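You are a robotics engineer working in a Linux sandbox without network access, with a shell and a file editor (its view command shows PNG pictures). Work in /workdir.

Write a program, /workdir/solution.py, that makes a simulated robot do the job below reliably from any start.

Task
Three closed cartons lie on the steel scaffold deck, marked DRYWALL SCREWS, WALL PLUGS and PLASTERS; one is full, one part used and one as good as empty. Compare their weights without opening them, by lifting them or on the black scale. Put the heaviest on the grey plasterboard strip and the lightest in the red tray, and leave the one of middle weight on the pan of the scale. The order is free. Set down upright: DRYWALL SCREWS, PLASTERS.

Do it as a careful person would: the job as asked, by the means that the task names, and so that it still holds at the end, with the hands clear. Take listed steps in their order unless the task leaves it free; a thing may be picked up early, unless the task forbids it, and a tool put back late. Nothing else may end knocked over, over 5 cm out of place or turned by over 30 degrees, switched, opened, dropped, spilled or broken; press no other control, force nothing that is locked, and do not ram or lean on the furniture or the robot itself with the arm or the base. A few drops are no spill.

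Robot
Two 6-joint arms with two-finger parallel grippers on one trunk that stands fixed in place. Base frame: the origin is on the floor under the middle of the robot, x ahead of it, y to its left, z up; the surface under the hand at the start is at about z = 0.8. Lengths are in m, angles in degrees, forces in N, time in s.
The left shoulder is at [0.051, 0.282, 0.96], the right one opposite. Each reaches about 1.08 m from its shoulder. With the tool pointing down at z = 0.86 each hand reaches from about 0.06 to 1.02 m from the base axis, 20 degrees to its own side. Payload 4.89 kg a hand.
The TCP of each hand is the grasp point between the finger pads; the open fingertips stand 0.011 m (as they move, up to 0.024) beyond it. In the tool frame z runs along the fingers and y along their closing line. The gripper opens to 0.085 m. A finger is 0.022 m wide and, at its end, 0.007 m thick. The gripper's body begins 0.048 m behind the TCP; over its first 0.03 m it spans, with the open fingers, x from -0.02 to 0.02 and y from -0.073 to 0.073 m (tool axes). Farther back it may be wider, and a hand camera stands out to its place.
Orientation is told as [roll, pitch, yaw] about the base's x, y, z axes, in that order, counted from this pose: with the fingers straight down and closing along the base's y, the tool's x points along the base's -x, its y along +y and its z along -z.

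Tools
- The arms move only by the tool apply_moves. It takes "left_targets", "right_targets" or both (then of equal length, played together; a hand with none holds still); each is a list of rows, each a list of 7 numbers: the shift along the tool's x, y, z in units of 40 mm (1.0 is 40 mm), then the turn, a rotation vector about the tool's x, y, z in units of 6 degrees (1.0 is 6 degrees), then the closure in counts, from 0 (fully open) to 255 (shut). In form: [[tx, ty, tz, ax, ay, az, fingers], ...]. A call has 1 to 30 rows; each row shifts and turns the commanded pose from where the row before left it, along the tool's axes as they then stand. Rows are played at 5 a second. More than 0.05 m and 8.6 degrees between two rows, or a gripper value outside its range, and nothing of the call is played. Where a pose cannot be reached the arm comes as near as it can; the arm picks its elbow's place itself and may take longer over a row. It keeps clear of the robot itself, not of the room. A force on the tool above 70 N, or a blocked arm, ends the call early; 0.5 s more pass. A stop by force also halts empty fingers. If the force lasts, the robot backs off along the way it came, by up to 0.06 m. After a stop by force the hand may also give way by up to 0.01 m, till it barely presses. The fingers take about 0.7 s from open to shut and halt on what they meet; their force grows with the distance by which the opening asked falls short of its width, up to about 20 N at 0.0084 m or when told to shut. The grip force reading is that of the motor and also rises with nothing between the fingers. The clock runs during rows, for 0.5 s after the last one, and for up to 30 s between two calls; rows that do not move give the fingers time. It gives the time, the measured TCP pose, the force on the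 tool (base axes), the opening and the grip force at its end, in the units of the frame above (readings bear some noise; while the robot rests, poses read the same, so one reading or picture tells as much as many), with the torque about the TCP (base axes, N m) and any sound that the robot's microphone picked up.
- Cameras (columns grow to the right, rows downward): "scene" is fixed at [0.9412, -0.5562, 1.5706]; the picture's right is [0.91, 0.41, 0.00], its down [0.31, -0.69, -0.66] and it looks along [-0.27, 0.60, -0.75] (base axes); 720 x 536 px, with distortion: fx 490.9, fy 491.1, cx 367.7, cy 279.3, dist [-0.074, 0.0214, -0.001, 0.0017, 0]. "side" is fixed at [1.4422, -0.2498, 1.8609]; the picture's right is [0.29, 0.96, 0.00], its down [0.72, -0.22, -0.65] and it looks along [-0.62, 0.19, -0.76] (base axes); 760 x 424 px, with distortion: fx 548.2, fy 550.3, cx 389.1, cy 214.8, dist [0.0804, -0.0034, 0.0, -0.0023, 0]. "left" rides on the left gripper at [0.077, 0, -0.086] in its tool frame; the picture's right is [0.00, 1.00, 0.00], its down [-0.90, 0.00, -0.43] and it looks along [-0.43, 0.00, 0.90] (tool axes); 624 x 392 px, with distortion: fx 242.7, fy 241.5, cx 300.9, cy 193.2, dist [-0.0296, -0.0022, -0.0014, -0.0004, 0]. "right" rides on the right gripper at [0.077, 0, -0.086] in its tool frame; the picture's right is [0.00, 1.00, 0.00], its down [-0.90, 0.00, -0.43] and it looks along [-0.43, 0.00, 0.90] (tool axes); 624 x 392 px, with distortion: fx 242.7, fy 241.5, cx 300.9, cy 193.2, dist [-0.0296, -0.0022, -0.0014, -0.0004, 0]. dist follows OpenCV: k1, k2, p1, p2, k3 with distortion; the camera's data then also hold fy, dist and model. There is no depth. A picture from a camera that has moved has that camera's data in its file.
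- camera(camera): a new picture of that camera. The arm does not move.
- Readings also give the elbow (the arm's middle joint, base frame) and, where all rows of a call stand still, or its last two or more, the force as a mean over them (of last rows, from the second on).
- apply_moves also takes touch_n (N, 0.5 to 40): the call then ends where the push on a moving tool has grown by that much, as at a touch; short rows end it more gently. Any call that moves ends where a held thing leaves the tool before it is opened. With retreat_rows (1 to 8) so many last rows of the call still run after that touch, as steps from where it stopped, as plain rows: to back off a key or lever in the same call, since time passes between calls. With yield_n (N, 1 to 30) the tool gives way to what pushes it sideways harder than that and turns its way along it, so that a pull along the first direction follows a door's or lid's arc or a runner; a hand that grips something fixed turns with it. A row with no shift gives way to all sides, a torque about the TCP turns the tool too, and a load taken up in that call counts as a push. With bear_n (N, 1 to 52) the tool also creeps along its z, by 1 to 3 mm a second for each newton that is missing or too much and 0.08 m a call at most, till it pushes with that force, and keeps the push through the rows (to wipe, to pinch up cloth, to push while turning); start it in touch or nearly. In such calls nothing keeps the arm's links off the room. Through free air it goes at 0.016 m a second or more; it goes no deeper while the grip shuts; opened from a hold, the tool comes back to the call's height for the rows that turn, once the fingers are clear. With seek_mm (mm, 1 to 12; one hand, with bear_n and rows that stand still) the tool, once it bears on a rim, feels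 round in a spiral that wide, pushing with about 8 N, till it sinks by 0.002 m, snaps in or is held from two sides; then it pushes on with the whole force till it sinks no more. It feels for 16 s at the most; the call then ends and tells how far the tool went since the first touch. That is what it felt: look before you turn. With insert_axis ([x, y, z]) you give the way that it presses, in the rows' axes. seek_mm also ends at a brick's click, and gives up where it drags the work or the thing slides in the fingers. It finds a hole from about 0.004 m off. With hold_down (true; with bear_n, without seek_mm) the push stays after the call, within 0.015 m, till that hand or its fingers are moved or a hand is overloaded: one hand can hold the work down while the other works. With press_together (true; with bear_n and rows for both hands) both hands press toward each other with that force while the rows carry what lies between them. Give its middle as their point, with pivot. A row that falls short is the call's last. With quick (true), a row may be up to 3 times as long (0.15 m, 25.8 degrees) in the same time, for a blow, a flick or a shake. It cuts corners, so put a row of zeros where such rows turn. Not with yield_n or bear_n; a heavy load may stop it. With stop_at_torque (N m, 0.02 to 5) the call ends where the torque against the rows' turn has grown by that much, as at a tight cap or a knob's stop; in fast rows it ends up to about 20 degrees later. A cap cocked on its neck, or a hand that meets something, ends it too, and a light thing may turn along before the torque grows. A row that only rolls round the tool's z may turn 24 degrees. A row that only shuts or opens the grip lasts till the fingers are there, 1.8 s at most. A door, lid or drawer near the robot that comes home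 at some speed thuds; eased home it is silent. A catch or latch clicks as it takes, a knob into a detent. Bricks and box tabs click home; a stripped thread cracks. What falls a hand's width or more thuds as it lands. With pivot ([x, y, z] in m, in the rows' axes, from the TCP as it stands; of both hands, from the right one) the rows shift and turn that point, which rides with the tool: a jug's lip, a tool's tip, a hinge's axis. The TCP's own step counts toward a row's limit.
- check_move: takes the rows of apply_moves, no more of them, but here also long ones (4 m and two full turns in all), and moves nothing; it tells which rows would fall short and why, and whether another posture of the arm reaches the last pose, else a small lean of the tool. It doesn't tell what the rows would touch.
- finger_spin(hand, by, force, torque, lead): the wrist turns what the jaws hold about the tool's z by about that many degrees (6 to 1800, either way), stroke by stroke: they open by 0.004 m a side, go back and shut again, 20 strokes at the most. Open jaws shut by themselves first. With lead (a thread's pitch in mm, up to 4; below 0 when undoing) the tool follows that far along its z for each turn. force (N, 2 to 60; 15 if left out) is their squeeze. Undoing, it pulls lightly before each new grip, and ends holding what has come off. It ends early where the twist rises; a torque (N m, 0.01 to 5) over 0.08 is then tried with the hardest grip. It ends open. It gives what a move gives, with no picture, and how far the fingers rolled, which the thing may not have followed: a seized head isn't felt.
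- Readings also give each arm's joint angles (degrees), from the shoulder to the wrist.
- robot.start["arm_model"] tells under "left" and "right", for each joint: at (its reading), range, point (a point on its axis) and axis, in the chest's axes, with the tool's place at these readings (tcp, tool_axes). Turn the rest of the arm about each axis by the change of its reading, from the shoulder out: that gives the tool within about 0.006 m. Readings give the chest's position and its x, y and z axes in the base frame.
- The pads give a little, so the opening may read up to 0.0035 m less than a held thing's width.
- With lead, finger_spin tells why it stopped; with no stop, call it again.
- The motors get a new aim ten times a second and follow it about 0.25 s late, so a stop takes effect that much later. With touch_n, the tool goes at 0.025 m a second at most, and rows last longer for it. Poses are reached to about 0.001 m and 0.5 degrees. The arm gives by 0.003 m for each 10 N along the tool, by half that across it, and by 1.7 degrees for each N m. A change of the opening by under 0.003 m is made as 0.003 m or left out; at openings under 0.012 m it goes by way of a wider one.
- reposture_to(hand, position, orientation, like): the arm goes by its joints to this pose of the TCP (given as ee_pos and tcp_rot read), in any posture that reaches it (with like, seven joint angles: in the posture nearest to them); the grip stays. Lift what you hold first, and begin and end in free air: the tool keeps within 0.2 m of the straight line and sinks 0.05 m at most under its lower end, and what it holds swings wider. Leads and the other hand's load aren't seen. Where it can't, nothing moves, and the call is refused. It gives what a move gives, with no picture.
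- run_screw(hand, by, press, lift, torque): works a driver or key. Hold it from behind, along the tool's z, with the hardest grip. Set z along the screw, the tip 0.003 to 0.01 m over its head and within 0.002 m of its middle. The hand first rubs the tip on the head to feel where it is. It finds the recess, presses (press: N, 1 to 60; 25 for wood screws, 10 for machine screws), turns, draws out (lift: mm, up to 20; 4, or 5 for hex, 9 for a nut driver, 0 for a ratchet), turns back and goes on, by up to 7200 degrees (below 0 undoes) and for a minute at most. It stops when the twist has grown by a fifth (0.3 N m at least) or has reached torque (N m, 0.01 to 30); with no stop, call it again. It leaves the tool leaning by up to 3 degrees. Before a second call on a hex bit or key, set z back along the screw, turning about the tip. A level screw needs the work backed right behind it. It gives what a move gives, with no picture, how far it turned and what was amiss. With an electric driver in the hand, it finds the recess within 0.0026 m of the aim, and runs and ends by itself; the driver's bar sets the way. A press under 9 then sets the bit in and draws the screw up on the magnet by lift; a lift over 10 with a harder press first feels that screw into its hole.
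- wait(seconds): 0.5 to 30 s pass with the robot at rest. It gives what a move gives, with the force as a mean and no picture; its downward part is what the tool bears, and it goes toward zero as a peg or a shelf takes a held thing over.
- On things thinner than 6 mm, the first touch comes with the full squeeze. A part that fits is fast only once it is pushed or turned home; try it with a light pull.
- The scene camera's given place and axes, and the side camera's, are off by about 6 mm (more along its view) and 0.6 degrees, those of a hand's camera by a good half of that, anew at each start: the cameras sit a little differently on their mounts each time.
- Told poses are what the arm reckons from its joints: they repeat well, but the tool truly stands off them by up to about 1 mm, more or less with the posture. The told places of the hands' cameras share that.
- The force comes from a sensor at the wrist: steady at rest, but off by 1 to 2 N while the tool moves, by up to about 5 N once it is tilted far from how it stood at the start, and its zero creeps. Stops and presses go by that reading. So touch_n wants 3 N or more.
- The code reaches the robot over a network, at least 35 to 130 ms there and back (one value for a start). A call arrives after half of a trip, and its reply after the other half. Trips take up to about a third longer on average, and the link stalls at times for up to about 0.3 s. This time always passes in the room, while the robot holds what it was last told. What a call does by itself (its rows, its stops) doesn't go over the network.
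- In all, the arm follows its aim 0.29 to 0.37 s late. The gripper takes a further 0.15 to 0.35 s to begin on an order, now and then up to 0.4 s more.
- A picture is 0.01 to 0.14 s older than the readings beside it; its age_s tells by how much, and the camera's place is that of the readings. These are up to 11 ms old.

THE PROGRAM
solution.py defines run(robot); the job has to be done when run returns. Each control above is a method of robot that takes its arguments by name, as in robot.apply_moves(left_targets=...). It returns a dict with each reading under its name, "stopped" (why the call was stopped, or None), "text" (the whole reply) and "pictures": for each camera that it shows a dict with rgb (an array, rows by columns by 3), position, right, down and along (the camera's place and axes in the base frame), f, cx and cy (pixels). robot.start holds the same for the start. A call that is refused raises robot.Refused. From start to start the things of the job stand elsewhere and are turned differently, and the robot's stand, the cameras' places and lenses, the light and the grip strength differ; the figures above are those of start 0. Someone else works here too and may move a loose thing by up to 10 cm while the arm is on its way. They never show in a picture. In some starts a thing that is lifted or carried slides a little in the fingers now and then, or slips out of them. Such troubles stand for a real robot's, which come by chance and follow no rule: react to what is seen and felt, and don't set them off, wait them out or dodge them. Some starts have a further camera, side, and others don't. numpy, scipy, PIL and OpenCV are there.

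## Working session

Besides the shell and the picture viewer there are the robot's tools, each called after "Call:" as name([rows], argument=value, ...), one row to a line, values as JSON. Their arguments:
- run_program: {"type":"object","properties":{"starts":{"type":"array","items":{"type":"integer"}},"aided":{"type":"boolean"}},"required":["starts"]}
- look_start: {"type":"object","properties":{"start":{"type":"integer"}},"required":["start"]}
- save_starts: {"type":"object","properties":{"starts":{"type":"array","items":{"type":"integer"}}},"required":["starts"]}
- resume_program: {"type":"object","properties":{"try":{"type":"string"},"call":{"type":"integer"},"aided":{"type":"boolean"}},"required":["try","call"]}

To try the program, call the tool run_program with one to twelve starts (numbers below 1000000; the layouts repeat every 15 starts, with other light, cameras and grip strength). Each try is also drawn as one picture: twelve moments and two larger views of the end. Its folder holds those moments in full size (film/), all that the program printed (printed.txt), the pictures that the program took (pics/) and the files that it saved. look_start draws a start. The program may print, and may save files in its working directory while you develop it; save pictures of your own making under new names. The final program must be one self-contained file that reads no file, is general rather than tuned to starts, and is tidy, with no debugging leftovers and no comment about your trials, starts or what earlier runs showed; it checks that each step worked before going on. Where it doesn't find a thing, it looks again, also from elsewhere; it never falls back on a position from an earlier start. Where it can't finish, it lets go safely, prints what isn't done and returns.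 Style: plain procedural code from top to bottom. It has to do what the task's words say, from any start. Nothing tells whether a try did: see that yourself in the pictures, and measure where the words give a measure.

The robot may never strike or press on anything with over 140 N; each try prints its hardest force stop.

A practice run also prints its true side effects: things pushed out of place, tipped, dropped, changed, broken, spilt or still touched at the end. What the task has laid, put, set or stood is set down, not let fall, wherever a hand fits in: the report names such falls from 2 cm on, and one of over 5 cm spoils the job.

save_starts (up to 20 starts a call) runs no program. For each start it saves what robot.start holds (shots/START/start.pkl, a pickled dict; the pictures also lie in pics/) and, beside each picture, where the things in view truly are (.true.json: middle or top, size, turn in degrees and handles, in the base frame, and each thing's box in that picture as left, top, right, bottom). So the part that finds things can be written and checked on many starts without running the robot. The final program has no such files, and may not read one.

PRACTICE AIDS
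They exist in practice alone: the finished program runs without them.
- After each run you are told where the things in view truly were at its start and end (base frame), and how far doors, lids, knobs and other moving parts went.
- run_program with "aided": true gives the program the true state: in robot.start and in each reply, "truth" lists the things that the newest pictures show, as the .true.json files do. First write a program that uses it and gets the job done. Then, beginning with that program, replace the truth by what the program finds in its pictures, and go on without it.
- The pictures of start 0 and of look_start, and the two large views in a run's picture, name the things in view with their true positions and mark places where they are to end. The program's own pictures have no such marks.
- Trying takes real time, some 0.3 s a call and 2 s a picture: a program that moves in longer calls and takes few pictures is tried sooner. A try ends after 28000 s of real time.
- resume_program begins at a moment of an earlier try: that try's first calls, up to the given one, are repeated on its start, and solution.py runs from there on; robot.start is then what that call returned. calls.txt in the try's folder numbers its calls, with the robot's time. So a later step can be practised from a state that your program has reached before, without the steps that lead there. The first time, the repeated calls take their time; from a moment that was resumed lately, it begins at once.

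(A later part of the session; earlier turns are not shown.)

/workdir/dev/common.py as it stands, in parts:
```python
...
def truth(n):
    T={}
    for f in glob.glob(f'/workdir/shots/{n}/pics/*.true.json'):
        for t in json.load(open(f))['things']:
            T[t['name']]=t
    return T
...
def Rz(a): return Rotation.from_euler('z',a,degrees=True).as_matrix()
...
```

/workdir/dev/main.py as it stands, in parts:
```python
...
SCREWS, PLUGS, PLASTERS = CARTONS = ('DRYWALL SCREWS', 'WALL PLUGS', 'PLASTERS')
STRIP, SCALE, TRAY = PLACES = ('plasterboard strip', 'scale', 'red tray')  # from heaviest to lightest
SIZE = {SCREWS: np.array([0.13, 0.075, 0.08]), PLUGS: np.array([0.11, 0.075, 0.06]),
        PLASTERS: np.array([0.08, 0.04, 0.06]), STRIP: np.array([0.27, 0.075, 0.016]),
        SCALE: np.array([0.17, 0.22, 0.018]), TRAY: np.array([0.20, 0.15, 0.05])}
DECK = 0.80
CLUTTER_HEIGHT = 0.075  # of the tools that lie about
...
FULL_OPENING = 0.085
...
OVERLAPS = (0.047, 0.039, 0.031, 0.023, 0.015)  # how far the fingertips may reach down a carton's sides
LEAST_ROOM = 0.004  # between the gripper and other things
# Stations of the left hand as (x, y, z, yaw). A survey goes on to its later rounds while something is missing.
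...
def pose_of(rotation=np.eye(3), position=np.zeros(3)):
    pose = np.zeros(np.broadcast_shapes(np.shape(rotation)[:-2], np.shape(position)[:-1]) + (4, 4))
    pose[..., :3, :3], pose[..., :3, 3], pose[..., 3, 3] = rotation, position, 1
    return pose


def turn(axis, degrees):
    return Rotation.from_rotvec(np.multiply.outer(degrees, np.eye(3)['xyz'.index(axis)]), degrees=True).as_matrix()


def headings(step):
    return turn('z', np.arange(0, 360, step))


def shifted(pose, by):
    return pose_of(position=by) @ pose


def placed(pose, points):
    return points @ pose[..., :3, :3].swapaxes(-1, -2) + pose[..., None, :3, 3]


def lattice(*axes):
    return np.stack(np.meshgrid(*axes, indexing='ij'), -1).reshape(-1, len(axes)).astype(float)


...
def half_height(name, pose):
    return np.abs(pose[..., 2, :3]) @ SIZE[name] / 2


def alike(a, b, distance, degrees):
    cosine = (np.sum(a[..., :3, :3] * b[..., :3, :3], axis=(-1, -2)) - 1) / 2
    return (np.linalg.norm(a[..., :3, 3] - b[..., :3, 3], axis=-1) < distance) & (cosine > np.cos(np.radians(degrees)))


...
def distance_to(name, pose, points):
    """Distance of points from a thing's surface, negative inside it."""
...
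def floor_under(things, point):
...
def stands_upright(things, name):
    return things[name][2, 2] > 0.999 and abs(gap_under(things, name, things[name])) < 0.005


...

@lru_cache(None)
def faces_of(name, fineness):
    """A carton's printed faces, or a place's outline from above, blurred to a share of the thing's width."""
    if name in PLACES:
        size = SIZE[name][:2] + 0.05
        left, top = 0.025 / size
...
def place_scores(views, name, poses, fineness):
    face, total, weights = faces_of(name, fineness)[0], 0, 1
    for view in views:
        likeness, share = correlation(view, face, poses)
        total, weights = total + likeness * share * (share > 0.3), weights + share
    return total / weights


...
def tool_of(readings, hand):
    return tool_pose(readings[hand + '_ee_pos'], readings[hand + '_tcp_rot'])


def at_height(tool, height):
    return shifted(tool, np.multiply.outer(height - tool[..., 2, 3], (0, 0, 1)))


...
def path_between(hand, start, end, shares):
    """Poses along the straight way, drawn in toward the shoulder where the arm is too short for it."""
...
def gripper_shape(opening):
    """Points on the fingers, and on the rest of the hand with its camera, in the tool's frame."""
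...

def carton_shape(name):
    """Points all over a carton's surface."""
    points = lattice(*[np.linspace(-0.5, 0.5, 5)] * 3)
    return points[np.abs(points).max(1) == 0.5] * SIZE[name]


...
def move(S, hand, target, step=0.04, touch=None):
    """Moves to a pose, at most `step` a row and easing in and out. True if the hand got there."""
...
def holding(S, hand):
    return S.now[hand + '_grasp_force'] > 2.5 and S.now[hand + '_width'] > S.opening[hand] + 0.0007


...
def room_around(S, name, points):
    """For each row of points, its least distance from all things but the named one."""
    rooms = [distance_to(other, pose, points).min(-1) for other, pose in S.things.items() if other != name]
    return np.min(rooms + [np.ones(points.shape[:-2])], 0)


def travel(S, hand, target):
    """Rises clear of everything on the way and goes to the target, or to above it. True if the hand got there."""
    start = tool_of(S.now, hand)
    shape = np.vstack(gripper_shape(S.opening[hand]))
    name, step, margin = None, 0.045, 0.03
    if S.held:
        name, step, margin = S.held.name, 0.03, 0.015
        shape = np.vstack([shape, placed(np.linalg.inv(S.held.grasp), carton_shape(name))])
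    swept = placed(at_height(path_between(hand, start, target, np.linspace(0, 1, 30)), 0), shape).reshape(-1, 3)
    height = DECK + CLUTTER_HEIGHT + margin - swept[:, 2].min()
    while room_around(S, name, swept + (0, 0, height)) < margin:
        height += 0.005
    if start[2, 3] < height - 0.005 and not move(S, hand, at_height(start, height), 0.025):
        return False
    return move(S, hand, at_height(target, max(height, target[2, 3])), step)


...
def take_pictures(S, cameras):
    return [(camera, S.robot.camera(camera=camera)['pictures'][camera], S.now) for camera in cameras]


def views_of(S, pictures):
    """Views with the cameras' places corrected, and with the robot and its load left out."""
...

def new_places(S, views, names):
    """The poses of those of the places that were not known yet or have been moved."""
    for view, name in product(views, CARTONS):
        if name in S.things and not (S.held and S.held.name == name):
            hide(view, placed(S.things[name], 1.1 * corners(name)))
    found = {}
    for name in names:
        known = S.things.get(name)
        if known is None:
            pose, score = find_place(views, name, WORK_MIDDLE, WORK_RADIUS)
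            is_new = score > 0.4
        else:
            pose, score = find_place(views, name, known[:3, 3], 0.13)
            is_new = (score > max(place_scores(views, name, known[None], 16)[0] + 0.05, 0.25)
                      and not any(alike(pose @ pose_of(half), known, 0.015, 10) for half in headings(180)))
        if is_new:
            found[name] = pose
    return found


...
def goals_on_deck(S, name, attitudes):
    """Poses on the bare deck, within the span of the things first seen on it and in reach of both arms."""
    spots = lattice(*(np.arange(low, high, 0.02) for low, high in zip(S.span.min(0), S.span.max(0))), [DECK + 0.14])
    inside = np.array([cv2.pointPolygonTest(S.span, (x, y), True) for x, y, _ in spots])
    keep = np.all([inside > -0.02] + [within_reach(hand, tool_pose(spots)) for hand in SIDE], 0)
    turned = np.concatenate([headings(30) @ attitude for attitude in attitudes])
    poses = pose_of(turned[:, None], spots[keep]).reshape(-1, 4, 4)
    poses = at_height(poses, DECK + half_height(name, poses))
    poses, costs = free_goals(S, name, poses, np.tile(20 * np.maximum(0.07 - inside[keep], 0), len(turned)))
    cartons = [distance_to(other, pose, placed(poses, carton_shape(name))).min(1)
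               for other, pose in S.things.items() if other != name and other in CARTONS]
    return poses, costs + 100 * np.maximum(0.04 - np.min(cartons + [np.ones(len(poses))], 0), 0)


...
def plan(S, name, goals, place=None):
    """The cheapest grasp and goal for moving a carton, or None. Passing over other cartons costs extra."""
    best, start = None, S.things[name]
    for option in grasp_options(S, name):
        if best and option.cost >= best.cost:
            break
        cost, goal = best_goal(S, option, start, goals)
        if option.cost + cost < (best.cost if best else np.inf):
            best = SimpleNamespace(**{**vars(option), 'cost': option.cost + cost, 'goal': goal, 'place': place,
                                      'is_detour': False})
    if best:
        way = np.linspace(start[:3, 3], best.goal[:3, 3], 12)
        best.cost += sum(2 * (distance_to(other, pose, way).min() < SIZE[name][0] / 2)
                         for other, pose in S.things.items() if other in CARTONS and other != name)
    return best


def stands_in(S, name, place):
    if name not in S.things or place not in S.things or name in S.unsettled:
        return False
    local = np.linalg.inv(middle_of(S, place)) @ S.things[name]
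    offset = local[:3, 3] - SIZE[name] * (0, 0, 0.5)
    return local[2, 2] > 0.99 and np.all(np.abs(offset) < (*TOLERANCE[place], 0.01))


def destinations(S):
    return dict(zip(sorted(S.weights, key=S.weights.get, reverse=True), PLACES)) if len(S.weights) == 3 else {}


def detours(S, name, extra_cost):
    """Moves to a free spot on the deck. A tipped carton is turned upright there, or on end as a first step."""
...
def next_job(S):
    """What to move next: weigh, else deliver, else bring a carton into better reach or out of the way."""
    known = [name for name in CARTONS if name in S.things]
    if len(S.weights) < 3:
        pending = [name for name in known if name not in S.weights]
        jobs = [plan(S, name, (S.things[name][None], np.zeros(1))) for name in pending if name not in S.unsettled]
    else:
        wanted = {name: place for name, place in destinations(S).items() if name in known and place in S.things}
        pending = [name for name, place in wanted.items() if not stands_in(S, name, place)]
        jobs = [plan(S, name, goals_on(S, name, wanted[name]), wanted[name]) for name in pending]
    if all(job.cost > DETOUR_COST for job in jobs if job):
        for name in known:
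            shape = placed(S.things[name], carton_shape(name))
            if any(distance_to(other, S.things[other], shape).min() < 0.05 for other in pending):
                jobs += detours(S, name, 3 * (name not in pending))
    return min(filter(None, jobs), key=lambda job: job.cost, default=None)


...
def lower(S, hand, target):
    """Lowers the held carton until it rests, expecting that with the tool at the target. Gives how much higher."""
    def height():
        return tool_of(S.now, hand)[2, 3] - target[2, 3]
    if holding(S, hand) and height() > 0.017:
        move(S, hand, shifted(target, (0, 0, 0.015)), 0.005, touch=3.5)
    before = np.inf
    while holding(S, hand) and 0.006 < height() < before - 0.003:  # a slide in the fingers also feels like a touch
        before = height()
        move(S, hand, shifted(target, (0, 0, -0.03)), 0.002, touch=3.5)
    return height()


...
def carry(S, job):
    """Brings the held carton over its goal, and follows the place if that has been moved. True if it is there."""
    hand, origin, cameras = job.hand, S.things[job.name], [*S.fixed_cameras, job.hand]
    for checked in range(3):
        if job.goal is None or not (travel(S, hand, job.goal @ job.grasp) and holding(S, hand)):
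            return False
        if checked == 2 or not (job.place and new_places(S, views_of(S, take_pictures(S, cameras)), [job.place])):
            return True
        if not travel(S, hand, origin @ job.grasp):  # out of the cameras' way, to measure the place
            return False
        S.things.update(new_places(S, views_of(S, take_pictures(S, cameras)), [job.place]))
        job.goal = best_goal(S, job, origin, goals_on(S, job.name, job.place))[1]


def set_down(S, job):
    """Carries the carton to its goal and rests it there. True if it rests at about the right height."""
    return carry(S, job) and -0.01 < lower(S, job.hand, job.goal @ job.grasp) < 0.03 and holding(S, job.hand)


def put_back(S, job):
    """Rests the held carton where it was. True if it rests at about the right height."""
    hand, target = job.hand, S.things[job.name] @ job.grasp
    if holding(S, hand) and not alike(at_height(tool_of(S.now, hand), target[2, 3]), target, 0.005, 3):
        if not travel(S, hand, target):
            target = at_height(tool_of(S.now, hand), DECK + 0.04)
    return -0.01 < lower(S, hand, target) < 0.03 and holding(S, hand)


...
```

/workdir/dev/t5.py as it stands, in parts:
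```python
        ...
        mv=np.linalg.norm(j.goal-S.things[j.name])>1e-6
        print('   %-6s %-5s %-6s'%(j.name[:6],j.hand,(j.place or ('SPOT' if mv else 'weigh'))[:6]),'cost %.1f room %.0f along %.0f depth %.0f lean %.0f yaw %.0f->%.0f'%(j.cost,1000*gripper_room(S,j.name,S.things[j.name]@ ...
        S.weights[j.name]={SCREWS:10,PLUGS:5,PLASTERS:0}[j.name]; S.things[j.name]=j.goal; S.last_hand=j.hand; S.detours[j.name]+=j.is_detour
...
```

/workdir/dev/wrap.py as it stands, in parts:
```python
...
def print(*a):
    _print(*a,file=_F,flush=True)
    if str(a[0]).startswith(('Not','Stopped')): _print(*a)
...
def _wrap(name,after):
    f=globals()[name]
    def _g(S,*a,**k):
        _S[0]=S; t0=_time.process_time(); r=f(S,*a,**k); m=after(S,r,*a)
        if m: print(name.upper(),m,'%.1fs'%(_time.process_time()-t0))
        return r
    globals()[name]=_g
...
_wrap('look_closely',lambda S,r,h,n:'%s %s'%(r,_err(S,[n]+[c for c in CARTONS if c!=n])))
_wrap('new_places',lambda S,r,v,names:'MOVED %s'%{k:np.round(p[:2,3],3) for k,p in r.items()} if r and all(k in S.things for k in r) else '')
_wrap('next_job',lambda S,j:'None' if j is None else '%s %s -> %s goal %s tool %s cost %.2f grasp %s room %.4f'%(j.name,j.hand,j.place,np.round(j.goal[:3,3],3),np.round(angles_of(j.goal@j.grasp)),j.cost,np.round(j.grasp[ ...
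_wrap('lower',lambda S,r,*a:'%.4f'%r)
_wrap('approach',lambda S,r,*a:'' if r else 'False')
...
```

```bash
cd /workdir/dev; cp main.py main_v5.py; python3 - <<'E'
import re
s=open('main.py').read()
def rep(a,b):
    global s
    assert s.count(a)==1,(s.count(a),a)
    s=s.replace(a,b)
rep('''def carton_shape(name):
    """Points all over a carton's surface."""
    points = lattice(*[np.linspace(-0.5, 0.5, 5)] * 3)
''','''@lru_cache(None)
def carton_shape(name):
    """Points all over a carton's surface."""
    points = lattice(*(np.linspace(-0.5, 0.5, int(length / 0.017) + 2) for length in SIZE[name]))
''')
rep('''    start = tool_of(S.now, hand)
    shape = np.vstack(gripper_shape(S.opening[hand]))
    name, step, margin = None, 0.045, 0.03
    if S.held:
        name, step, margin = S.held.name, 0.03, 0.015
        shape = np.vstack([shape, placed(np.linalg.inv(S.held.grasp), carton_shape(name))])
    swept = placed(at_height(path_between(hand, start, target, np.linspace(0, 1, 30)), 0), shape).reshape(-1, 3)
    height = DECK + CLUTTER_HEIGHT + margin - swept[:, 2].min()
    while room_around(S, name, swept + (0, 0, height)) < margin:
        height += 0.005
    if start[2, 3] < height - 0.005 and not move(S, hand, at_height(start, height), 0.025):
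        return False
    return move(S, hand, at_height(target, max(height, target[2, 3])), step)
''','''    start = tool_of(S.now, hand)
    height = clear_height(S, hand, start, target, S.held)
    if start[2, 3] < height - 0.005 and not move(S, hand, at_height(start, height), 0.025):
        return False
    return move(S, hand, at_height(target, max(height, target[2, 3])), 0.025 if S.held else 0.045)
''')
rep('''def travel(S, hand, target):''','''def depth_in_span(S, points):
    """How far points lie inside the bare part of the deck, between the middles of the things first seen on it."""
    return np.array([cv2.pointPolygonTest(S.span, (x, y), True) for x, y, _ in points])


def clear_height(S, hand, start, target, job):
    """The least height of the TCP at which the hand, and the job's carton even if it slides, clear all on the way."""
    path = at_height(path_between(hand, start, target, np.linspace(0, 1, 30)), 0)
    swept = placed(path, np.vstack(gripper_shape(job.width if job else FULL_OPENING)))
    ground, margin = DECK + CLUTTER_HEIGHT, 0.03
    if job:
        cartons, margin = path @ np.linalg.inv(job.grasp), 0.012
        swept = np.hstack([swept, placed(cartons, carton_shape(job.name)) - (0, 0, SLIDE_ALLOWANCE)])
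        if depth_in_span(S, cartons[:, :3, 3]).min() > -0.05:
            ground = DECK
    heights = ground - swept[..., 2]
    for other, pose in S.things.items():
        if not (job and job.name == other):
            over = distance_to(other, pose, swept * (1, 1, 0) + (0, 0, pose[2, 3])) < margin
            heights[over] = np.maximum(heights[over], pose[2, 3] + half_height(other, pose) - swept[over, 2])
    return heights.max() + margin


def travel(S, hand, target):''')
rep('''LEAST_ROOM = 0.004''','''SLIDE_ALLOWANCE = 0.03  # how far a carried carton may slide down in the fingers without touching anything
LEAST_ROOM = 0.004''')
rep('''    inside = np.array([cv2.pointPolygonTest(S.span, (x, y), True) for x, y, _ in spots])
''','''    inside = depth_in_span(S, spots)
''')
rep('''    """The cheapest grasp and goal for moving a carton, or None. Passing over other cartons costs extra."""''','''    """The cheapest grasp and goal for moving a carton, or None. Having to carry it high costs extra."""''')
rep('''        way = np.linspace(start[:3, 3], best.goal[:3, 3], 12)
        best.cost += sum(2 * (distance_to(other, pose, way).min() < SIZE[name][0] / 2)
                         for other, pose in S.things.items() if other in CARTONS and other != name)
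''','''        first, last = start @ best.grasp, best.goal @ best.grasp
        best.height = clear_height(S, best.hand, first, last, best) - first[2, 3]
        best.cost += 30 * best.height
''')
open('main.py','w').write(s)
E
sed -i "s/'cost %.1f room/'h %.0f'%(1000*j.height),'cost %.1f room/; s/if (mv or j.cost>.5) else None/if mv else None/" t5.py; python3 t5.py
python3 - <<'E'
from common import *
for n in range(15):
    T=truth(n); out=[]
    for c in ('wall plug box','drywall screw box','plaster box'):
        p=np.array(T[c]['centre']); best=[]
        for k,t in T.items():
            if 'size' in t and 'centre' in t and 'box' not in k and k not in('plasterboard strip','reject tray','bench scale'):
                l=Rz(t['yaw']).T@(p-t['centre']); d=np.linalg.norm(np.maximum(np.abs(l[:2])-np.array(t['size'][:2])/2,0)); best.append((round(d,3),k,t['foot_top_z'][1]))
        out.append(min(best) if best else None)
    print(n,out)
E
```

```text
layout 0
   DRYWAL right plaste h 58 cost 3.1 room 32 along 0 depth 30 lean -15 yaw 2->58 [0. 0.]
   WALL P left  scale  h 60 cost 2.7 room 15 along 0 depth 30 lean 0 yaw -90->-90 [0. 0.]
   PLASTE right red tr h 92 cost 3.5 room 16 along 0 depth 25 lean 0 yaw -8->-0 [0. 0.]
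   done [True, True, True] 0.5s
layout 1
   DRYWAL right plaste h 58 cost 3.2 room 18 along 0 depth 30 lean -15 yaw 0->58 [0. 0.]
   WALL P left  scale  h 102 cost 3.7 room 15 along 0 depth 30 lean 0 yaw -3->0 [0. 0.]
   PLASTE right red tr h 92 cost 3.6 room 16 along 0 depth 25 lean 0 yaw 35->0 [0. 0.]
   done [True, True, True] 0.5s
layout 2
   DRYWAL right plaste h 58 cost 2.5 room 35 along 0 depth 30 lean 0 yaw -51->58 [0. 0.]
   WALL P left  scale  h 60 cost 2.7 room 15 along 0 depth 30 lean 0 yaw 89->90 [0. 0.]
   PLASTE right red tr h 92 cost 3.5 room 16 along 0 depth 25 lean 0 yaw 15->0 [0. 0.]
   done [True, True, True] 0.6s
layout 3
   DRYWAL right plaste h 58 cost 2.1 room 35 along 0 depth 30 lean 0 yaw 35->58 [0. 0.]
   WALL P left  scale  h 102 cost 3.7 room 15 along 0 depth 30 lean 0 yaw 1->0 [0. 0.]
   PLASTE right red tr h 138 cost 4.9 room 16 along 0 depth 25 lean 0 yaw -20->-0 [0. 0.]
   done [True, True, True] 0.5s
layout 4
   DRYWAL right plaste h 58 cost 2.4 room 35 along 0 depth 30 lean 0 yaw 39->58 [0. 0.]
   WALL P left  scale  h 60 cost 2.7 room 15 along 0 depth 30 lean 0 yaw 79->90 [0. 0.]
   PLASTE right red tr h 138 cost 7.4 room 21 along 0 depth 17 lean -30 yaw 31->-0 [0. 0.]
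   done [True, True, True] 0.6s
layout 5
   DRYWAL right plaste h 58 cost 2.2 room 35 along 0 depth 30 lean 0 yaw 58->58 [0. 0.]
   WALL P left  scale  h 102 cost 3.9 room 15 along 0 depth 30 lean 0 yaw -17->-0 [0. 0.]
   PLASTE right red tr h 138 cost 4.8 room 16 along 0 depth 25 lean 0 yaw 5->-0 [0. 0.]
   done [True, True, True] 0.4s
layout 6
   DRYWAL right plaste h 58 cost 2.5 room 13 along -8 depth 30 lean 0 yaw -2->58 [0. 0.]
   WALL P left  scale  h 102 cost 3.8 room 15 along 0 depth 30 lean 0 yaw 19->0 [0. 0.]
   PLASTE right red tr h 138 cost 5.0 room 16 along 0 depth 25 lean 0 yaw -88->-90 [0. 0.]
   done [True, True, True] 0.5s
layout 7
   DRYWAL right plaste h 58 cost 3.4 room 29 along 0 depth 30 lean -15 yaw -40->58 [0. 0.]
   WALL P left  scale  h 102 cost 3.7 room 15 along 0 depth 30 lean 0 yaw -1->0 [0. 0.]
   PLASTE right red tr h 138 cost 4.9 room 16 along 0 depth 25 lean 0 yaw -17->0 [0. 0.]
   done [True, True, True] 0.5s
layout 8
   DRYWAL right plaste h 58 cost 2.5 room 35 along 0 depth 30 lean 0 yaw -56->58 [0. 0.]
   PLASTE right red tr h 92 cost 3.3 room 16 along 0 depth 25 lean 0 yaw 9->0 [0. 0.]
   WALL P left  scale  h 60 cost 2.5 room 15 along 0 depth 30 lean 0 yaw 5->-0 [0. 0.]
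   done [True, True, True] 0.5s
layout 9
   DRYWAL left  plaste h 58 cost 2.2 room 35 along 0 depth 30 lean 0 yaw 16->58 [-0.  0.]
   WALL P left  scale  h 60 cost 2.5 room 14 along 0 depth 30 lean 0 yaw 80->90 [0. 0.]
   PLASTE left  SPOT   h 60 cost 12.0 room 16 along 0 depth 25 lean 0 yaw -31->-30 [0.726 0.11 ]
   PLASTE right red tr h 138 cost 4.9 room 16 along 0 depth 25 lean 0 yaw -30->0 [0. 0.]
   done [True, True, True] 0.8s
layout 10
   PLASTE right red tr h 92 cost 3.4 room 16 along 0 depth 25 lean 0 yaw 76->90 [0. 0.]
   DRYWAL right plaste h 102 cost 3.8 room 7 along 0 depth 30 lean 0 yaw -5->58 [0. 0.]
   WALL P right scale  h 60 cost 2.5 room 15 along 0 depth 30 lean 0 yaw -83->-90 [0. 0.]
   done [True, True, True] 0.4s
layout 11
   DRYWAL right plaste h 58 cost 2.2 room 21 along 0 depth 30 lean 0 yaw -6->58 [-0.  0.]
   PLASTE right red tr h 92 cost 3.4 room 16 along 0 depth 25 lean 0 yaw -78->-90 [0. 0.]
   WALL P left  scale  h 60 cost 2.7 room 15 along 0 depth 30 lean 0 yaw 43->0 [0. 0.]
   done [True, True, True] 0.4s
layout 12
   DRYWAL right plaste h 58 cost 2.4 room 35 along 0 depth 30 lean 0 yaw 33->58 [0. 0.]
   WALL P left  scale  h 60 cost 2.7 room 15 along 0 depth 30 lean 0 yaw 89->90 [0. 0.]
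   PLASTE right red tr h 138 cost 7.5 room 21 along 0 depth 17 lean 30 yaw -83->-91 [0. 0.]
   done [True, True, True] 0.5s
layout 13
   DRYWAL right plaste h 58 cost 3.2 room 32 along 0 depth 30 lean -15 yaw 40->58 [0. 0.]
   PLASTE right red tr h 92 cost 3.2 room 16 along 0 depth 25 lean 0 yaw 0->0 [0. 0.]
   WALL P left  scale  h 60 cost 2.7 room 15 along 0 depth 30 lean 0 yaw -63->-90 [0. 0.]
   done [True, True, True] 0.4s
layout 14
   PLASTE right red tr h 92 cost 3.8 room 8 along 0 depth 17 lean 0 yaw 71->90 [0. 0.]
   DRYWAL right plaste h 58 cost 3.2 room 32 along 0 depth 30 lean -15 yaw 4->58 [0. 0.]
   WALL P left  scale  h 60 cost 2.6 room 15 along 0 depth 30 lean 0 yaw -29->0 [0. 0.]
   done [True, True, True] 0.4s
0 [(np.float64(0.093), 'angle grinder', 0.872), (np.float64(0.253), 'angle grinder', 0.872), (np.float64(0.375), 'angle grinder', 0.872)]
1 [(np.float64(0.058), 'steel square', 0.804), (np.float64(0.15), 'steel square', 0.804), (np.float64(0.243), 'steel square', 0.804)]
2 [(np.float64(0.079), 'steel square', 0.804), (np.float64(0.195), 'steel square', 0.804), (np.float64(0.265), 'steel square', 0.804)]
3 [(np.float64(0.139), 'angle grinder', 0.872), (np.float64(0.262), 'angle grinder', 0.872), (np.float64(0.296), 'cordless screwdriver', 0.848)]
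4 [(np.float64(0.115), 'angle grinder', 0.872), (np.float64(0.26), 'angle grinder', 0.872), (np.float64(0.121), 'cordless screwdriver', 0.848)]
5 [(np.float64(0.068), 'angle grinder', 0.872), (np.float64(0.18), 'steel square', 0.804), (np.float64(0.159), 'steel square', 0.804)]
6 [(np.float64(0.113), 'angle grinder', 0.872), (np.float64(0.12), 'steel square', 0.804), (np.float64(0.136), 'steel square', 0.804)]
7 [(np.float64(0.115), 'angle grinder', 0.872), (np.float64(0.116), 'steel square', 0.804), (np.float64(0.168), 'steel square', 0.804)]
8 [(np.float64(0.085), 'angle grinder', 0.872), (np.float64(0.177), 'steel square', 0.804), (np.float64(0.226), 'steel square', 0.804)]
9 [(np.float64(0.13), 'angle grinder', 0.872), (np.float64(0.262), 'angle grinder', 0.872), (np.float64(0.538), 'angle grinder', 0.872)]
10 [(np.float64(0.154), 'angle grinder', 0.872), (np.float64(0.215), 'steel square', 0.804), (np.float64(0.138), 'steel square', 0.804)]
11 [(np.float64(0.109), 'angle grinder', 0.872), (np.float64(0.111), 'steel square', 0.804), (np.float64(0.157), 'steel square', 0.804)]
12 [(np.float64(0.142), 'angle grinder', 0.872), (np.float64(0.312), 'angle grinder', 0.872), (np.float64(0.153), 'cordless screwdriver', 0.848)]
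13 [(np.float64(0.106), 'angle grinder', 0.872), (np.float64(0.182), 'steel square', 0.804), (np.float64(0.196), 'steel square', 0.804)]
14 [(np.float64(0.147), 'angle grinder', 0.872), (np.float64(0.299), 'angle grinder', 0.872), (np.float64(0.339), 'angle grinder', 0.872)]
```

```bash
cd /workdir/dev; python3 - <<'E'
import re
s=open('main.py').read()
def rep(a,b):
    global s
    assert s.count(a)==1,(s.count(a),a)
    s=s.replace(a,b)
rep('''def travel(S, hand, target):
    """Rises clear of everything on the way and goes to the target, or to above it. True if the hand got there."""
    start = tool_of(S.now, hand)
    height = clear_height(S, hand, start, target, S.held)
    if start[2, 3] < height - 0.005 and not move(S, hand, at_height(start, height), 0.025):
        return False
    return move(S, hand, at_height(target, max(height, target[2, 3])), 0.025 if S.held else 0.045)
''','''def lowest_route(S, job, start, target):
    """The way, straight or round one corner, on which the job's carton is carried lowest, as (cost, stops)."""
    def cost(stops):
        return sum((np.linalg.norm(b[:2, 3] - a[:2, 3]) + 0.1) * (clear_height(S, job.hand, a, b, job) - target[2, 3])
                   for a, b in zip([start, *stops], stops))
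    aside = np.cross(target[:3, 3] - start[:3, 3], (0, 0, 1))
    routes = [[target]]
    if np.linalg.norm(aside) > 0.1:
        for pose, by in product(path_between(job.hand, start, target, (0.2, 0.45, 0.7)), np.linspace(-0.12, 0.12, 7)):
            routes.append([at_height(shifted(pose, by * aside / np.linalg.norm(aside)), target[2, 3]), target])
    return min(((cost(stops), stops) for stops in routes), key=lambda route: route[0])


def travel(S, hand, target):
    """Rises clear of everything on the way and goes to the target, or to above it. True if the hand got there."""
    for stop in lowest_route(S, S.held, tool_of(S.now, hand), target)[1] if S.held else [target]:
        start = tool_of(S.now, hand)
        height = clear_height(S, hand, start, stop, S.held)
        if start[2, 3] < height - 0.005 and not move(S, hand, at_height(start, height), 0.025):
            return False
        if not move(S, hand, at_height(stop, max(height, stop[2, 3])), 0.025 if S.held else 0.045):
            return False
    return True
''')
rep('''        first, last = start @ best.grasp, best.goal @ best.grasp
        best.height = clear_height(S, best.hand, first, last, best) - first[2, 3]
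        best.cost += 30 * best.height
''','''        best.cost += 50 * lowest_route(S, best, start @ best.grasp, best.goal @ best.grasp)[0]
''')
open('main.py','w').write(s)
E
python3 - <<'E'
s=open('t5.py').read()
s=s.replace("'h %.0f'%(1000*j.height),","legs(S,j),")
s=s.replace("for n in range(15):","""def legs(S,j):
    a=S.things[j.name]@j.grasp; st=lowest_route(S,j,a,j.goal@j.grasp)[1]
    return ' '.join('h%.0f/%.0fcm'%(1000*(clear_height(S,j.hand,p,q,j)-a[2,3]),100*np.linalg.norm(p[:2,3]-q[:2,3])) for p,q in zip([a,*st],st))
for n in range(15):""")
open('t5.py','w').write(s)
E
python3 t5.py | cut -c1-70
```

```text
layout 0
   DRYWAL right plaste h58/20cm cost 2.0 room 32 along 0 depth 30 lean
   WALL P left  scale  h42/23cm h60/28cm cost 2.1 room 15 along 0 dept
   PLASTE right red tr h42/35cm h92/17cm cost 2.7 room 16 along 0 dept
   done [True, True, True] 2.2s
layout 1
   DRYWAL right plaste h58/23cm cost 2.1 room 18 along 0 depth 30 lean
   WALL P left  scale  h58/20cm h60/24cm cost 2.0 room 15 along 0 dept
   PLASTE right red tr h42/21cm h92/26cm cost 3.0 room 16 along 0 dept
   done [True, True, True] 2.2s
layout 2
   DRYWAL right plaste h58/28cm cost 1.6 room 35 along 0 depth 30 lean
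   WALL P left  scale  h42/21cm h60/26cm cost 2.0 room 15 along 0 dept
   PLASTE right red tr h42/36cm h92/17cm cost 2.8 room 16 along 0 dept
   done [True, True, True] 2.2s
layout 3
   DRYWAL right plaste h58/21cm cost 1.0 room 35 along 0 depth 30 lean
   WALL P left  scale  h60/32cm h60/14cm cost 2.1 room 15 along 0 dept
   PLASTE right red tr h42/21cm h92/24cm cost 2.8 room 16 along 0 dept
   done [True, True, True] 2.3s
layout 4
   DRYWAL right plaste h58/26cm cost 1.4 room 35 along 0 depth 30 lean
   WALL P left  scale  h42/21cm h60/26cm cost 2.0 room 15 along 0 dept
   PLASTE right red tr h42/26cm h138/30cm cost 6.6 room 21 along 0 dep
   done [True, True, True] 2.3s
layout 5
   DRYWAL right plaste h58/27cm cost 1.2 room 35 along 0 depth 30 lean
   PLASTE right red tr h42/21cm h92/25cm cost 2.5 room 16 along 0 dept
   WALL P left  scale  h42/23cm h60/28cm cost 2.0 room 15 along 0 dept
   done [True, True, True] 2.2s
layout 6
   DRYWAL right plaste h58/20cm cost 1.4 room 13 along -8 depth 30 lea
   WALL P left  scale  h42/22cm h60/26cm cost 1.9 room 15 along 0 dept
   PLASTE right red tr h42/31cm h92/17cm cost 2.8 room 16 along 0 dept
   done [True, True, True] 2.2s
layout 7
   DRYWAL right plaste h58/20cm cost 2.2 room 29 along 0 depth 30 lean
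   PLASTE right red tr h58/20cm h92/24cm cost 2.8 room 16 along 0 dept
   WALL P left  scale  h42/21cm h60/26cm cost 1.8 room 15 along 0 dept
   done [True, True, True] 2.2s
layout 8
   DRYWAL right plaste h58/26cm cost 1.5 room 35 along 0 depth 30 lean
   WALL P left  scale  h60/37cm h60/19cm cost 2.3 room 15 along 0 dept
   PLASTE right red tr h42/35cm h92/19cm cost 2.8 room 16 along 0 dept
   done [True, True, True] 2.2s
layout 9
   DRYWAL left  plaste h58/26cm cost 1.2 room 35 along 0 depth 30 lean
   WALL P left  scale  h42/21cm h60/26cm cost 1.8 room 14 along 0 dept
   PLASTE left  SPOT   h60/11cm cost 10.8 room 16 along 0 depth 25 lea
   PLASTE right red tr h42/22cm h92/26cm cost 2.9 room 16 along 0 dept
   done [True, True, True] 2.9s
layout 10
   DRYWAL right plaste h102/14cm h58/17cm cost 2.3 room 7 along 0 dept
   WALL P right scale  h42/20cm h60/24cm cost 1.7 room 15 along 0 dept
   PLASTE right red tr h42/31cm h92/17cm cost 2.6 room 16 along 0 dept
   done [True, True, True] 2.1s
layout 11
   DRYWAL right plaste h58/20cm cost 1.1 room 21 along 0 depth 30 lean
   PLASTE right red tr h42/31cm h92/17cm cost 2.6 room 16 along 0 dept
   WALL P left  scale  h42/21cm h60/26cm cost 2.1 room 15 along 0 dept
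   done [True, True, True] 2.2s
layout 12
   DRYWAL right plaste h58/27cm cost 1.4 room 35 along 0 depth 30 lean
   WALL P left  scale  h42/20cm h60/25cm cost 2.0 room 15 along 0 dept
   PLASTE right red tr h46/36cm h92/19cm cost 5.5 room 21 along 0 dept
   done [True, True, True] 2.1s
layout 13
   DRYWAL right plaste h58/26cm cost 2.2 room 32 along 0 depth 30 lean
   PLASTE right red tr h58/21cm h92/25cm cost 2.8 room 16 along 0 dept
   WALL P left  scale  h42/21cm h60/26cm cost 2.1 room 15 along 0 dept
   done [True, True, True] 2.1s
layout 14
   PLASTE right red tr h58/26cm h92/13cm cost 3.0 room 8 along 0 depth
   WALL P left  scale  h58/23cm h60/27cm cost 2.3 room 15 along 0 dept
   DRYWAL right plaste h58/28cm cost 2.5 room 32 along 0 depth 30 lean
   done [True, True, True] 2.3s
```

```bash
cd /workdir/dev; python3 - <<'E'
import re
s=open('main.py').read()
def rep(a,b):
    global s
    assert s.count(a)==1,(s.count(a),a)
    s=s.replace(a,b)
rep('''    routes = [[target]]
    if np.linalg.norm(aside) > 0.1:
        for pose, by in product(path_between(job.hand, start, target, (0.2, 0.45, 0.7)), np.linspace(-0.12, 0.12, 7)):
            routes.append([at_height(shifted(pose, by * aside / np.linalg.norm(aside)), target[2, 3]), target])
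''','''    routes = [[target]]
    for pose, by in product(path_between(job.hand, start, target, (0.2, 0.45, 0.7)), np.linspace(-0.12, 0.12, 7)):
        corner = at_height(shifted(pose, by * aside / (np.linalg.norm(aside) + 1e-9)), target[2, 3])
        if np.linalg.norm(aside) > 0.1 and depth_in_span(S, [corner[:3, 3]])[0] > 0.02:
            routes.append([corner, target])
''')
rep('''def new_places(S, views, names):
    """The poses of those of the places that were not known yet or have been moved."""''','''def new_places(S, views, names, least_gain=0.05, least_shift=0.015):
    """The poses of those of the places that were not known yet or have clearly been moved."""''')
rep('''            is_new = (score > max(place_scores(views, name, known[None], 16)[0] + 0.05, 0.25)
                      and not any(alike(pose @ pose_of(half), known, 0.015, 10) for half in headings(180)))''','''            is_new = (score > max(place_scores(views, name, known[None], 16)[0] + least_gain, 0.25)
                      and not alike(pose @ pose_of(headings(180)), known, least_shift, 600 * least_shift).any())''')
rep('''        if checked == 2 or not (job.place and new_places(S, views_of(S, take_pictures(S, cameras)), [job.place])):
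            return True
''','''        if checked == 2 or job.place is None:
            return True
        if not new_places(S, views_of(S, take_pictures(S, cameras)), [job.place], 0.1, 0.035):
            return True
''')
rep('''    return carry(S, job) and -0.01 < lower(S, job.hand, job.goal @ job.grasp) < 0.03 and holding(S, job.hand)''',
'''    return carry(S, job) and lower(S, job.hand, job.goal @ job.grasp)''')
rep('''    return -0.01 < lower(S, hand, target) < 0.03 and holding(S, hand)''','''    return lower(S, hand, target)''')
rep('''    """Lowers the held carton until it rests, expecting that with the tool at the target. Gives how much higher."""''',
'''    """Lowers the held carton until it rests. True if it is still held then, with the tool near the target's height."""''')
rep('''        move(S, hand, shifted(target, (0, 0, -0.03)), 0.002, touch=3.5)
    return height()''','''        move(S, hand, shifted(target, (0, 0, -0.03)), 0.002, touch=3.5)
    return holding(S, hand) and -0.01 < height() < SLIDE_ALLOWANCE + 0.008''')
rep('''        jobs = [plan(S, name, (S.things[name][None], np.zeros(1))) for name in pending if name not in S.unsettled]''',
'''        jobs = [plan(S, name, (S.things[name][None], np.zeros(1))) for name in pending
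                if stands_upright(S.things, name)]''')
open('main.py','w').write(s)
s=open('wrap.py').read()
s=s.replace("_wrap('lower',lambda S,r,*a:'%.4f'%r)","_wrap('lower',lambda S,r,h,t:'%s %.4f'%(r,tool_of(S.now,h)[2,3]-t[2,3]))").replace("lambda S,r,v,names:'MOVED","lambda S,r,v,names,*a:'MOVED")
open('wrap.py','w').write(s)
E
python3 t5.py | cut -c1-50 | paste - - - - - | cut -c1-250; grep -n "LOWER\|lower" ../runs/011_start62/trace.txt | tail -12 | cut -c1-260
```

```text
layout 0	   DRYWAL right plaste h58/20cm cost 2.0 room 32 a	   WALL P left  scale  h42/23cm h60/28cm cost 2.1 	   PLASTE right red tr h42/22cm h92/27cm cost 2.9 	   done [True, True, True] 1.9s
layout 1	   DRYWAL right plaste h58/23cm cost 2.1 room 18 a	   WALL P left  scale  h58/20cm h60/24cm cost 2.0 	   PLASTE right red tr h42/21cm h92/26cm cost 3.0 	   done [True, True, True] 1.7s
layout 2	   DRYWAL right plaste h58/28cm cost 1.6 room 35 a	   WALL P left  scale  h42/21cm h60/26cm cost 2.0 	   PLASTE right red tr h42/22cm h92/27cm cost 3.0 	   done [True, True, True] 2.0s
layout 3	   DRYWAL right plaste h58/21cm cost 1.0 room 35 a	   PLASTE right red tr h42/21cm h92/24cm cost 2.6 	   WALL P left  scale  h42/21cm h60/25cm cost 1.8 	   done [True, True, True] 1.7s
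layout 4	   DRYWAL right plaste h58/26cm cost 1.4 room 35 a	   WALL P left  scale  h42/22cm h60/26cm cost 2.0 	   PLASTE right red tr h42/26cm h138/30cm cost 6.6	   done [True, True, True] 1.7s
layout 5	   DRYWAL right plaste h58/27cm cost 1.2 room 35 a	   PLASTE right red tr h42/21cm h92/25cm cost 2.5 	   WALL P left  scale  h42/23cm h60/28cm cost 2.0 	   done [True, True, True] 1.6s
layout 6	   DRYWAL right plaste h58/20cm cost 1.4 room 13 a	   PLASTE right red tr h42/20cm h92/24cm cost 2.7 	   WALL P left  scale  h42/22cm h60/26cm cost 1.9 	   done [True, True, True] 1.6s
layout 7	   DRYWAL right plaste h58/20cm cost 2.2 room 29 a	   PLASTE right red tr h58/20cm h92/24cm cost 2.8 	   WALL P left  scale  h42/21cm h60/26cm cost 1.8 	   done [True, True, True] 1.6s
layout 8	   DRYWAL right plaste h58/26cm cost 1.5 room 35 a	   PLASTE right red tr h42/22cm h92/26cm cost 2.7 	   WALL P left  scale  h42/23cm h60/28cm cost 1.9 	   done [True, True, True] 1.7s
layout 9	   DRYWAL left  plaste h58/26cm cost 1.2 room 35 a	   WALL P left  scale  h42/21cm h60/26cm cost 1.8 	   PLASTE left  SPOT   h60/11cm cost 10.8 room 16 	   PLASTE right red tr h42/22cm h92/26cm cost 2.9 
   done [True, True, True] 2.3s	layout 10	   DRYWAL right plaste h102/14cm h58/17cm cost 2.3	   PLASTE right red tr h42/20cm h92/24cm cost 2.6 	   WALL P right scale  h42/20cm h60/24cm cost 1.7 
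   done [True, True, True] 1.7s	layout 11	   DRYWAL right plaste h58/20cm cost 1.1 room 21 a	   PLASTE right red tr h42/19cm h92/23cm cost 2.6 	   WALL P left  scale  h42/22cm h60/27cm cost 2.1 
   done [True, True, True] 1.6s	layout 12	   DRYWAL right plaste h58/27cm cost 1.4 room 35 a	   WALL P left  scale  h42/21cm h60/25cm cost 2.0 	   PLASTE right red tr h46/36cm h92/19cm cost 5.5 
   done [True, True, True] 1.7s	layout 13	   DRYWAL right plaste h58/26cm cost 2.2 room 32 a	   PLASTE right red tr h58/21cm h92/25cm cost 2.8 	   WALL P left  scale  h42/21cm h60/26cm cost 2.1 
   done [True, True, True] 1.6s	layout 14	   PLASTE right red tr h58/16cm h92/20cm cost 3.0 	   WALL P left  scale  h58/23cm h60/27cm cost 2.3 	   DRYWAL right plaste h58/28cm cost 2.5 room 32 a
   done [True, True, True] 1.7s				
237:  240 529.3 l move<lower [0.5702, 0.3379, 0.8633] [0.0, 0.2, -89.5] F [0.4, 1.2, -3.9] w 0.0736 23.9 held [ 0. -0.  0.] tilt 1  
238:  241 532.0 l move<lower [0.5698, 0.3379, 0.8487] [-0.1, 0.1, -89.5] F [0.5, 0.7, -4.4] w 0.0736 23.8 held [0. 0. 1.] tilt 0 stopped in row 11 (left hand): the force on the tool changed by as muc 
239:LOWER 0.0006 0.0s
262:  265 579.8 r move<lower [0.7855, -0.2396, 0.89] [0.2, -0.1, 1.5] F [0.2, 0.7, -0.8] w 0.0392 8.5 held [11. -0. 23.] tilt 20 stopped in row 18 (right hand): the force on the tool changed by as mu 
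263:  266 581.3 r move<lower [0.7855, -0.2394, 0.8898] [0.2, -0.1, 1.5] F [0.4, 0.7, 0.3] w 0.0392 8.5 held [11. -0. 22.] tilt 20 stopped in row 4 (right hand): the force on the tool changed by as muc 
264:LOWER 0.0333 0.0s
268:  269 592.7 r move<lower [0.5863, 0.1793, 0.8856] [-0.1, -0.3, -0.1] F [0.2, 0.0, -0.3] w 0.0392 8.6 held [11. -0. 22.] tilt 20 stopped in row 20 (right hand): the force on the tool changed by as mu 
269:  270 594.1 r move<lower [0.5862, 0.1795, 0.8856] [0.0, -0.3, -0.1] F [0.3, 0.2, 0.6] w 0.0392 9.1 held [10. -1. 22.] tilt 20 stopped in row 4 (right hand): the force on the tool changed by as muc 
270:LOWER 0.0341 0.0s
297:  302 670.3 r move<lower [0.7853, -0.2397, 0.8726] [0.0, -0.2, 1.5] F [0.4, -0.2, 0.6] w 0.0397 7.1 held [ 0. -0. 17.] tilt 0 stopped in row 23 (right hand): the force on the tool changed by as mu 
298:  303 671.7 r move<lower [0.7853, -0.2397, 0.8725] [0.0, -0.2, 1.5] F [0.1, -0.1, 1.1] w 0.0397 7.2 held [ 0. -0. 17.] tilt 0 stopped in row 4 (right hand): the force on the tool changed by as muc 
299:LOWER 0.0160 0.0s
```

```bash
cd /workdir/dev; cat > t13.py <<'E'
"""offline planner: tipped cartons"""
from common import *
import time,sys,warnings
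from main import *
NAME={SCREWS:'drywall screw box',PLUGS:'wall plug box',PLASTERS:'plaster box',STRIP:'plasterboard strip',SCALE:'bench scale',TRAY:'reject tray'}
np.set_printoptions(precision=3,suppress=True)
ATT={'side':('x',90),'side2':('x',-90),'end':('y',90),'end2':('y',-90),'down':('x',180)}
def att(p):
    z=p[2,:3]; return 'U' if z[2]>.9 else 'D' if z[2]<-.9 else 'E' if abs(z[0])>.9 else 'S'
part=int(sys.argv[1]); tot=[0,0,0]
for k in range(part,int(sys.argv[2]),2):
    rng=np.random.default_rng(k); n=k%15
    T=truth(n); things={}
    for a,v in NAME.items():
        t=T[v]; things[a]=pose_of(Rz(t['yaw']),[*t['centre'][:2],DECK+SIZE[a][2]/2])
    S=SimpleNamespace(things=things,weights={SCREWS:10,PLUGS:5,PLASTERS:0},held=None,last_hand='right',unsettled=set(),failed_grasps=[],detours=dict.fromkeys(CARTONS,0))
    S.span=cv2.convexHull(np.float32([p[:2,3] for p in things.values()]))[:,0]
    name=CARTONS[rng.integers(3)]; kind=list(ATT)[rng.choice(5,p=[.3,.3,.15,.15,.1])]
    # advance the normal job until this carton's turn
    for i in range(6):
        j=next_job(S)
        if j.name==name: break
        S.things[j.name]=j.goal
    for _ in range(1000):
        s=rng.uniform(); xy=(1-s)*S.things[name][:2,3]+s*j.goal[:2,3]+rng.normal(0,.03,2)
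        p=pose_of(Rz(rng.uniform(0,360))@turn(*ATT[kind]),[*xy,0]); p=at_height(p,floor_under(S.things,p[:3,3])+half_height(name,p))
        if room_around(S,name,placed(p,carton_shape(name))+(0,0,.003))>0.001: break
    S.things[name]=p; S.unsettled.add(name); t0=time.time(); out=[]
    for i in range(14):
        j=next_job(S)
        if j is None: break
        if j.is_detour or j.name==name: out.append('%s%s>%s%s(%.0f)'%('' if j.name==name else j.name[:3]+':',att(S.things[j.name]),att(j.goal),'*' if j.place else '',j.cost))
        S.things[j.name]=j.goal; S.last_hand=j.hand; S.detours[j.name]+=j.is_detour; S.unsettled.discard(j.name)
    ok=all(stands_in(S,c,p) for c,p in destinations(S).items()); tot[0]+=ok; tot[1]+=1; tot[2]+=len(out)
    print(k,name[:6],'OK  ' if ok else 'FAIL','z%.0f'%(1000*(floor_under(things,p[:3,3])-DECK)),*out,'%.0fs'%(time.time()-t0),flush=True)
print(tot)
E
(python3 -W ignore t13.py 0 40 > o0.txt & python3 -W ignore t13.py 1 40 > o1.txt; wait); cat o0.txt o1.txt | cut -c1-170
```

```text
0 PLASTE OK   z0 S>E(21) E>U*(7) 3s
2 PLASTE OK   z0 S>E(22) E>U*(6) 3s
4 PLASTE OK   z0 DRY:U>U(14) S>E(23) E>U(24) U>U*(3) 8s
6 WALL P OK   z0 S>E(22) E>U*(6) 3s
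8 PLASTE OK   z0 D>E(21) E>U*(7) 4s
10 PLASTE OK   z0 DRY:U>U(15) S>E(21) E>U*(7) 8s
12 WALL P OK   z0 D>E(22) E>U*(6) 4s
14 DRYWAL OK   z0 S>E(47) E>U(26) U>U*(2) 4s
16 WALL P OK   z0 DRY:U>U(16) S>E(22) E>U*(7) 5s
18 PLASTE OK   z0 E>U*(7) 1s
20 PLASTE OK   z0 S>E(21) E>U*(7) 3s
22 PLASTE OK   z0 S>E(22) E>U*(7) 3s
24 WALL P OK   z0 PLA:U>U(12) S>E(22) E>U*(6) 5s
26 PLASTE OK   z0 S>E(21) E>U*(7) 3s
28 WALL P OK   z18 E>U*(6) 0s
30 DRYWAL FAIL z0 S>E(47) E>E(29) E>E(39) E>E(49) E>E(59) E>E(69) 14s
32 PLASTE OK   z0 S>E(21) E>U*(6) 3s
34 DRYWAL OK   z0 E>U*(7) 2s
36 WALL P OK   z18 S>E(24) E>U*(7) 3s
38 DRYWAL OK   z16 S>E(48) E>U*(7) 5s
[19, 20, 47]
1 WALL P FAIL z0 D>E(22) E>E(27) E>E(37) E>E(47) E>E(57) E>E(67) 12s
3 PLASTE OK   z16 DRY:U>U(14) S>E(21) E>U*(7) 7s
5 PLASTE OK   z0 E>U*(6) 1s
7 PLASTE FAIL z0 E>E(17) E>E(27) E>E(37) E>E(47) E>E(57) E>E(67) 14s
9 WALL P OK   z18 PLA:U>U(11) S>E(23) E>U*(6) 6s
11 DRYWAL OK   z0 S>E(47) E>U*(7) 4s
13 PLASTE OK   z0 E>E(17) E>U*(8) 3s
15 PLASTE OK   z0 E>U*(7) 0s
17 PLASTE OK   z0 S>E(21) E>U*(7) 3s
19 WALL P OK   z0 D>E(22) E>U*(7) 3s
21 DRYWAL FAIL z16 E>E(20) E>E(29) E>E(39) E>E(49) E>E(59) E>E(69) 13s
23 DRYWAL OK   z0 E>U*(8) 1s
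25 WALL P OK   z0 S>E(22) E>U*(7) 3s
27 DRYWAL FAIL z0 S>E(48) E>E(29) E>E(39) E>E(49) E>E(59) E>E(69) 16s
29 PLASTE OK   z16 DRY:U>U(15) S>E(22) E>U(25) U>U*(2) 9s
31 WALL P OK   z18 S>E(22) E>U*(6) 2s
33 PLASTE OK   z5 S>E(24) E>U*(6) 3s
35 DRYWAL OK   z16 S>E(48) E>U*(7) 4s
37 DRYWAL OK   z0 E>U(17) U>U*(2) 3s
39 PLASTE FAIL z0 S>E(22) E>E(27) E>E(37) E>E(47) E>E(57) E>E(67) 14s
[15, 20, 61]
```

```bash
cd /workdir/dev; cat > t16.py <<'E'
from common import *
from main import *
NAME={SCREWS:'drywall screw box',PLUGS:'wall plug box',PLASTERS:'plaster box',STRIP:'plasterboard strip',SCALE:'bench scale',TRAY:'reject tray'}
for n in (0,8):
  for name in CARTONS:
    T=truth(n); things={}
    for a,v in NAME.items():
        t=T[v]; things[a]=pose_of(Rz(t['yaw']),[*t['centre'][:2],DECK+SIZE[a][2]/2])
    S=SimpleNamespace(things=things,weights={SCREWS:10,PLUGS:5,PLASTERS:0},held=None,last_hand='right',unsettled=set(),failed_grasps=[],detours=dict.fromkeys(CARTONS,0))
    S.span=cv2.convexHull(np.float32([p[:2,3] for p in things.values()]))[:,0]
    xy=things[SCREWS][:2,3]+(0.02,0)
    for c in CARTONS: del things[c]
    out=[]
    for h in range(0,360,30):
        things[name]=pose_of(Rz(h)@turn('y',90),[*xy,DECK+SIZE[name][0]/2])
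        j=plan(S,name,goals_on_deck(S,name,[np.eye(3)]))
        out.append('%d:%s'%(h,'%.0f'%j.cost if j else '-'))
    print(n,name[:6],*out,flush=True)
E
python3 -W ignore t16.py
```

```text
0 DRYWAL 0:- 30:- 60:7 90:6 120:6 150:6 180:6 210:7 240:6 270:6 300:6 330:6
0 WALL P 0:- 30:- 60:5 90:5 120:5 150:5 180:5 210:5 240:5 270:5 300:5 330:5
0 PLASTE 0:- 30:5 60:5 90:4 120:4 150:4 180:4 210:4 240:4 270:5 300:4 330:4
8 DRYWAL 0:6 30:6 60:6 90:7 120:7 150:7 180:6 210:7 240:7 270:7 300:6 330:6
8 WALL P 0:5 30:5 60:5 90:5 120:5 150:5 180:5 210:5 240:5 270:5 300:5 330:5
8 PLASTE 0:4 30:4 60:5 90:5 120:5 150:4 180:4 210:4 240:5 270:5 300:5 330:4
```

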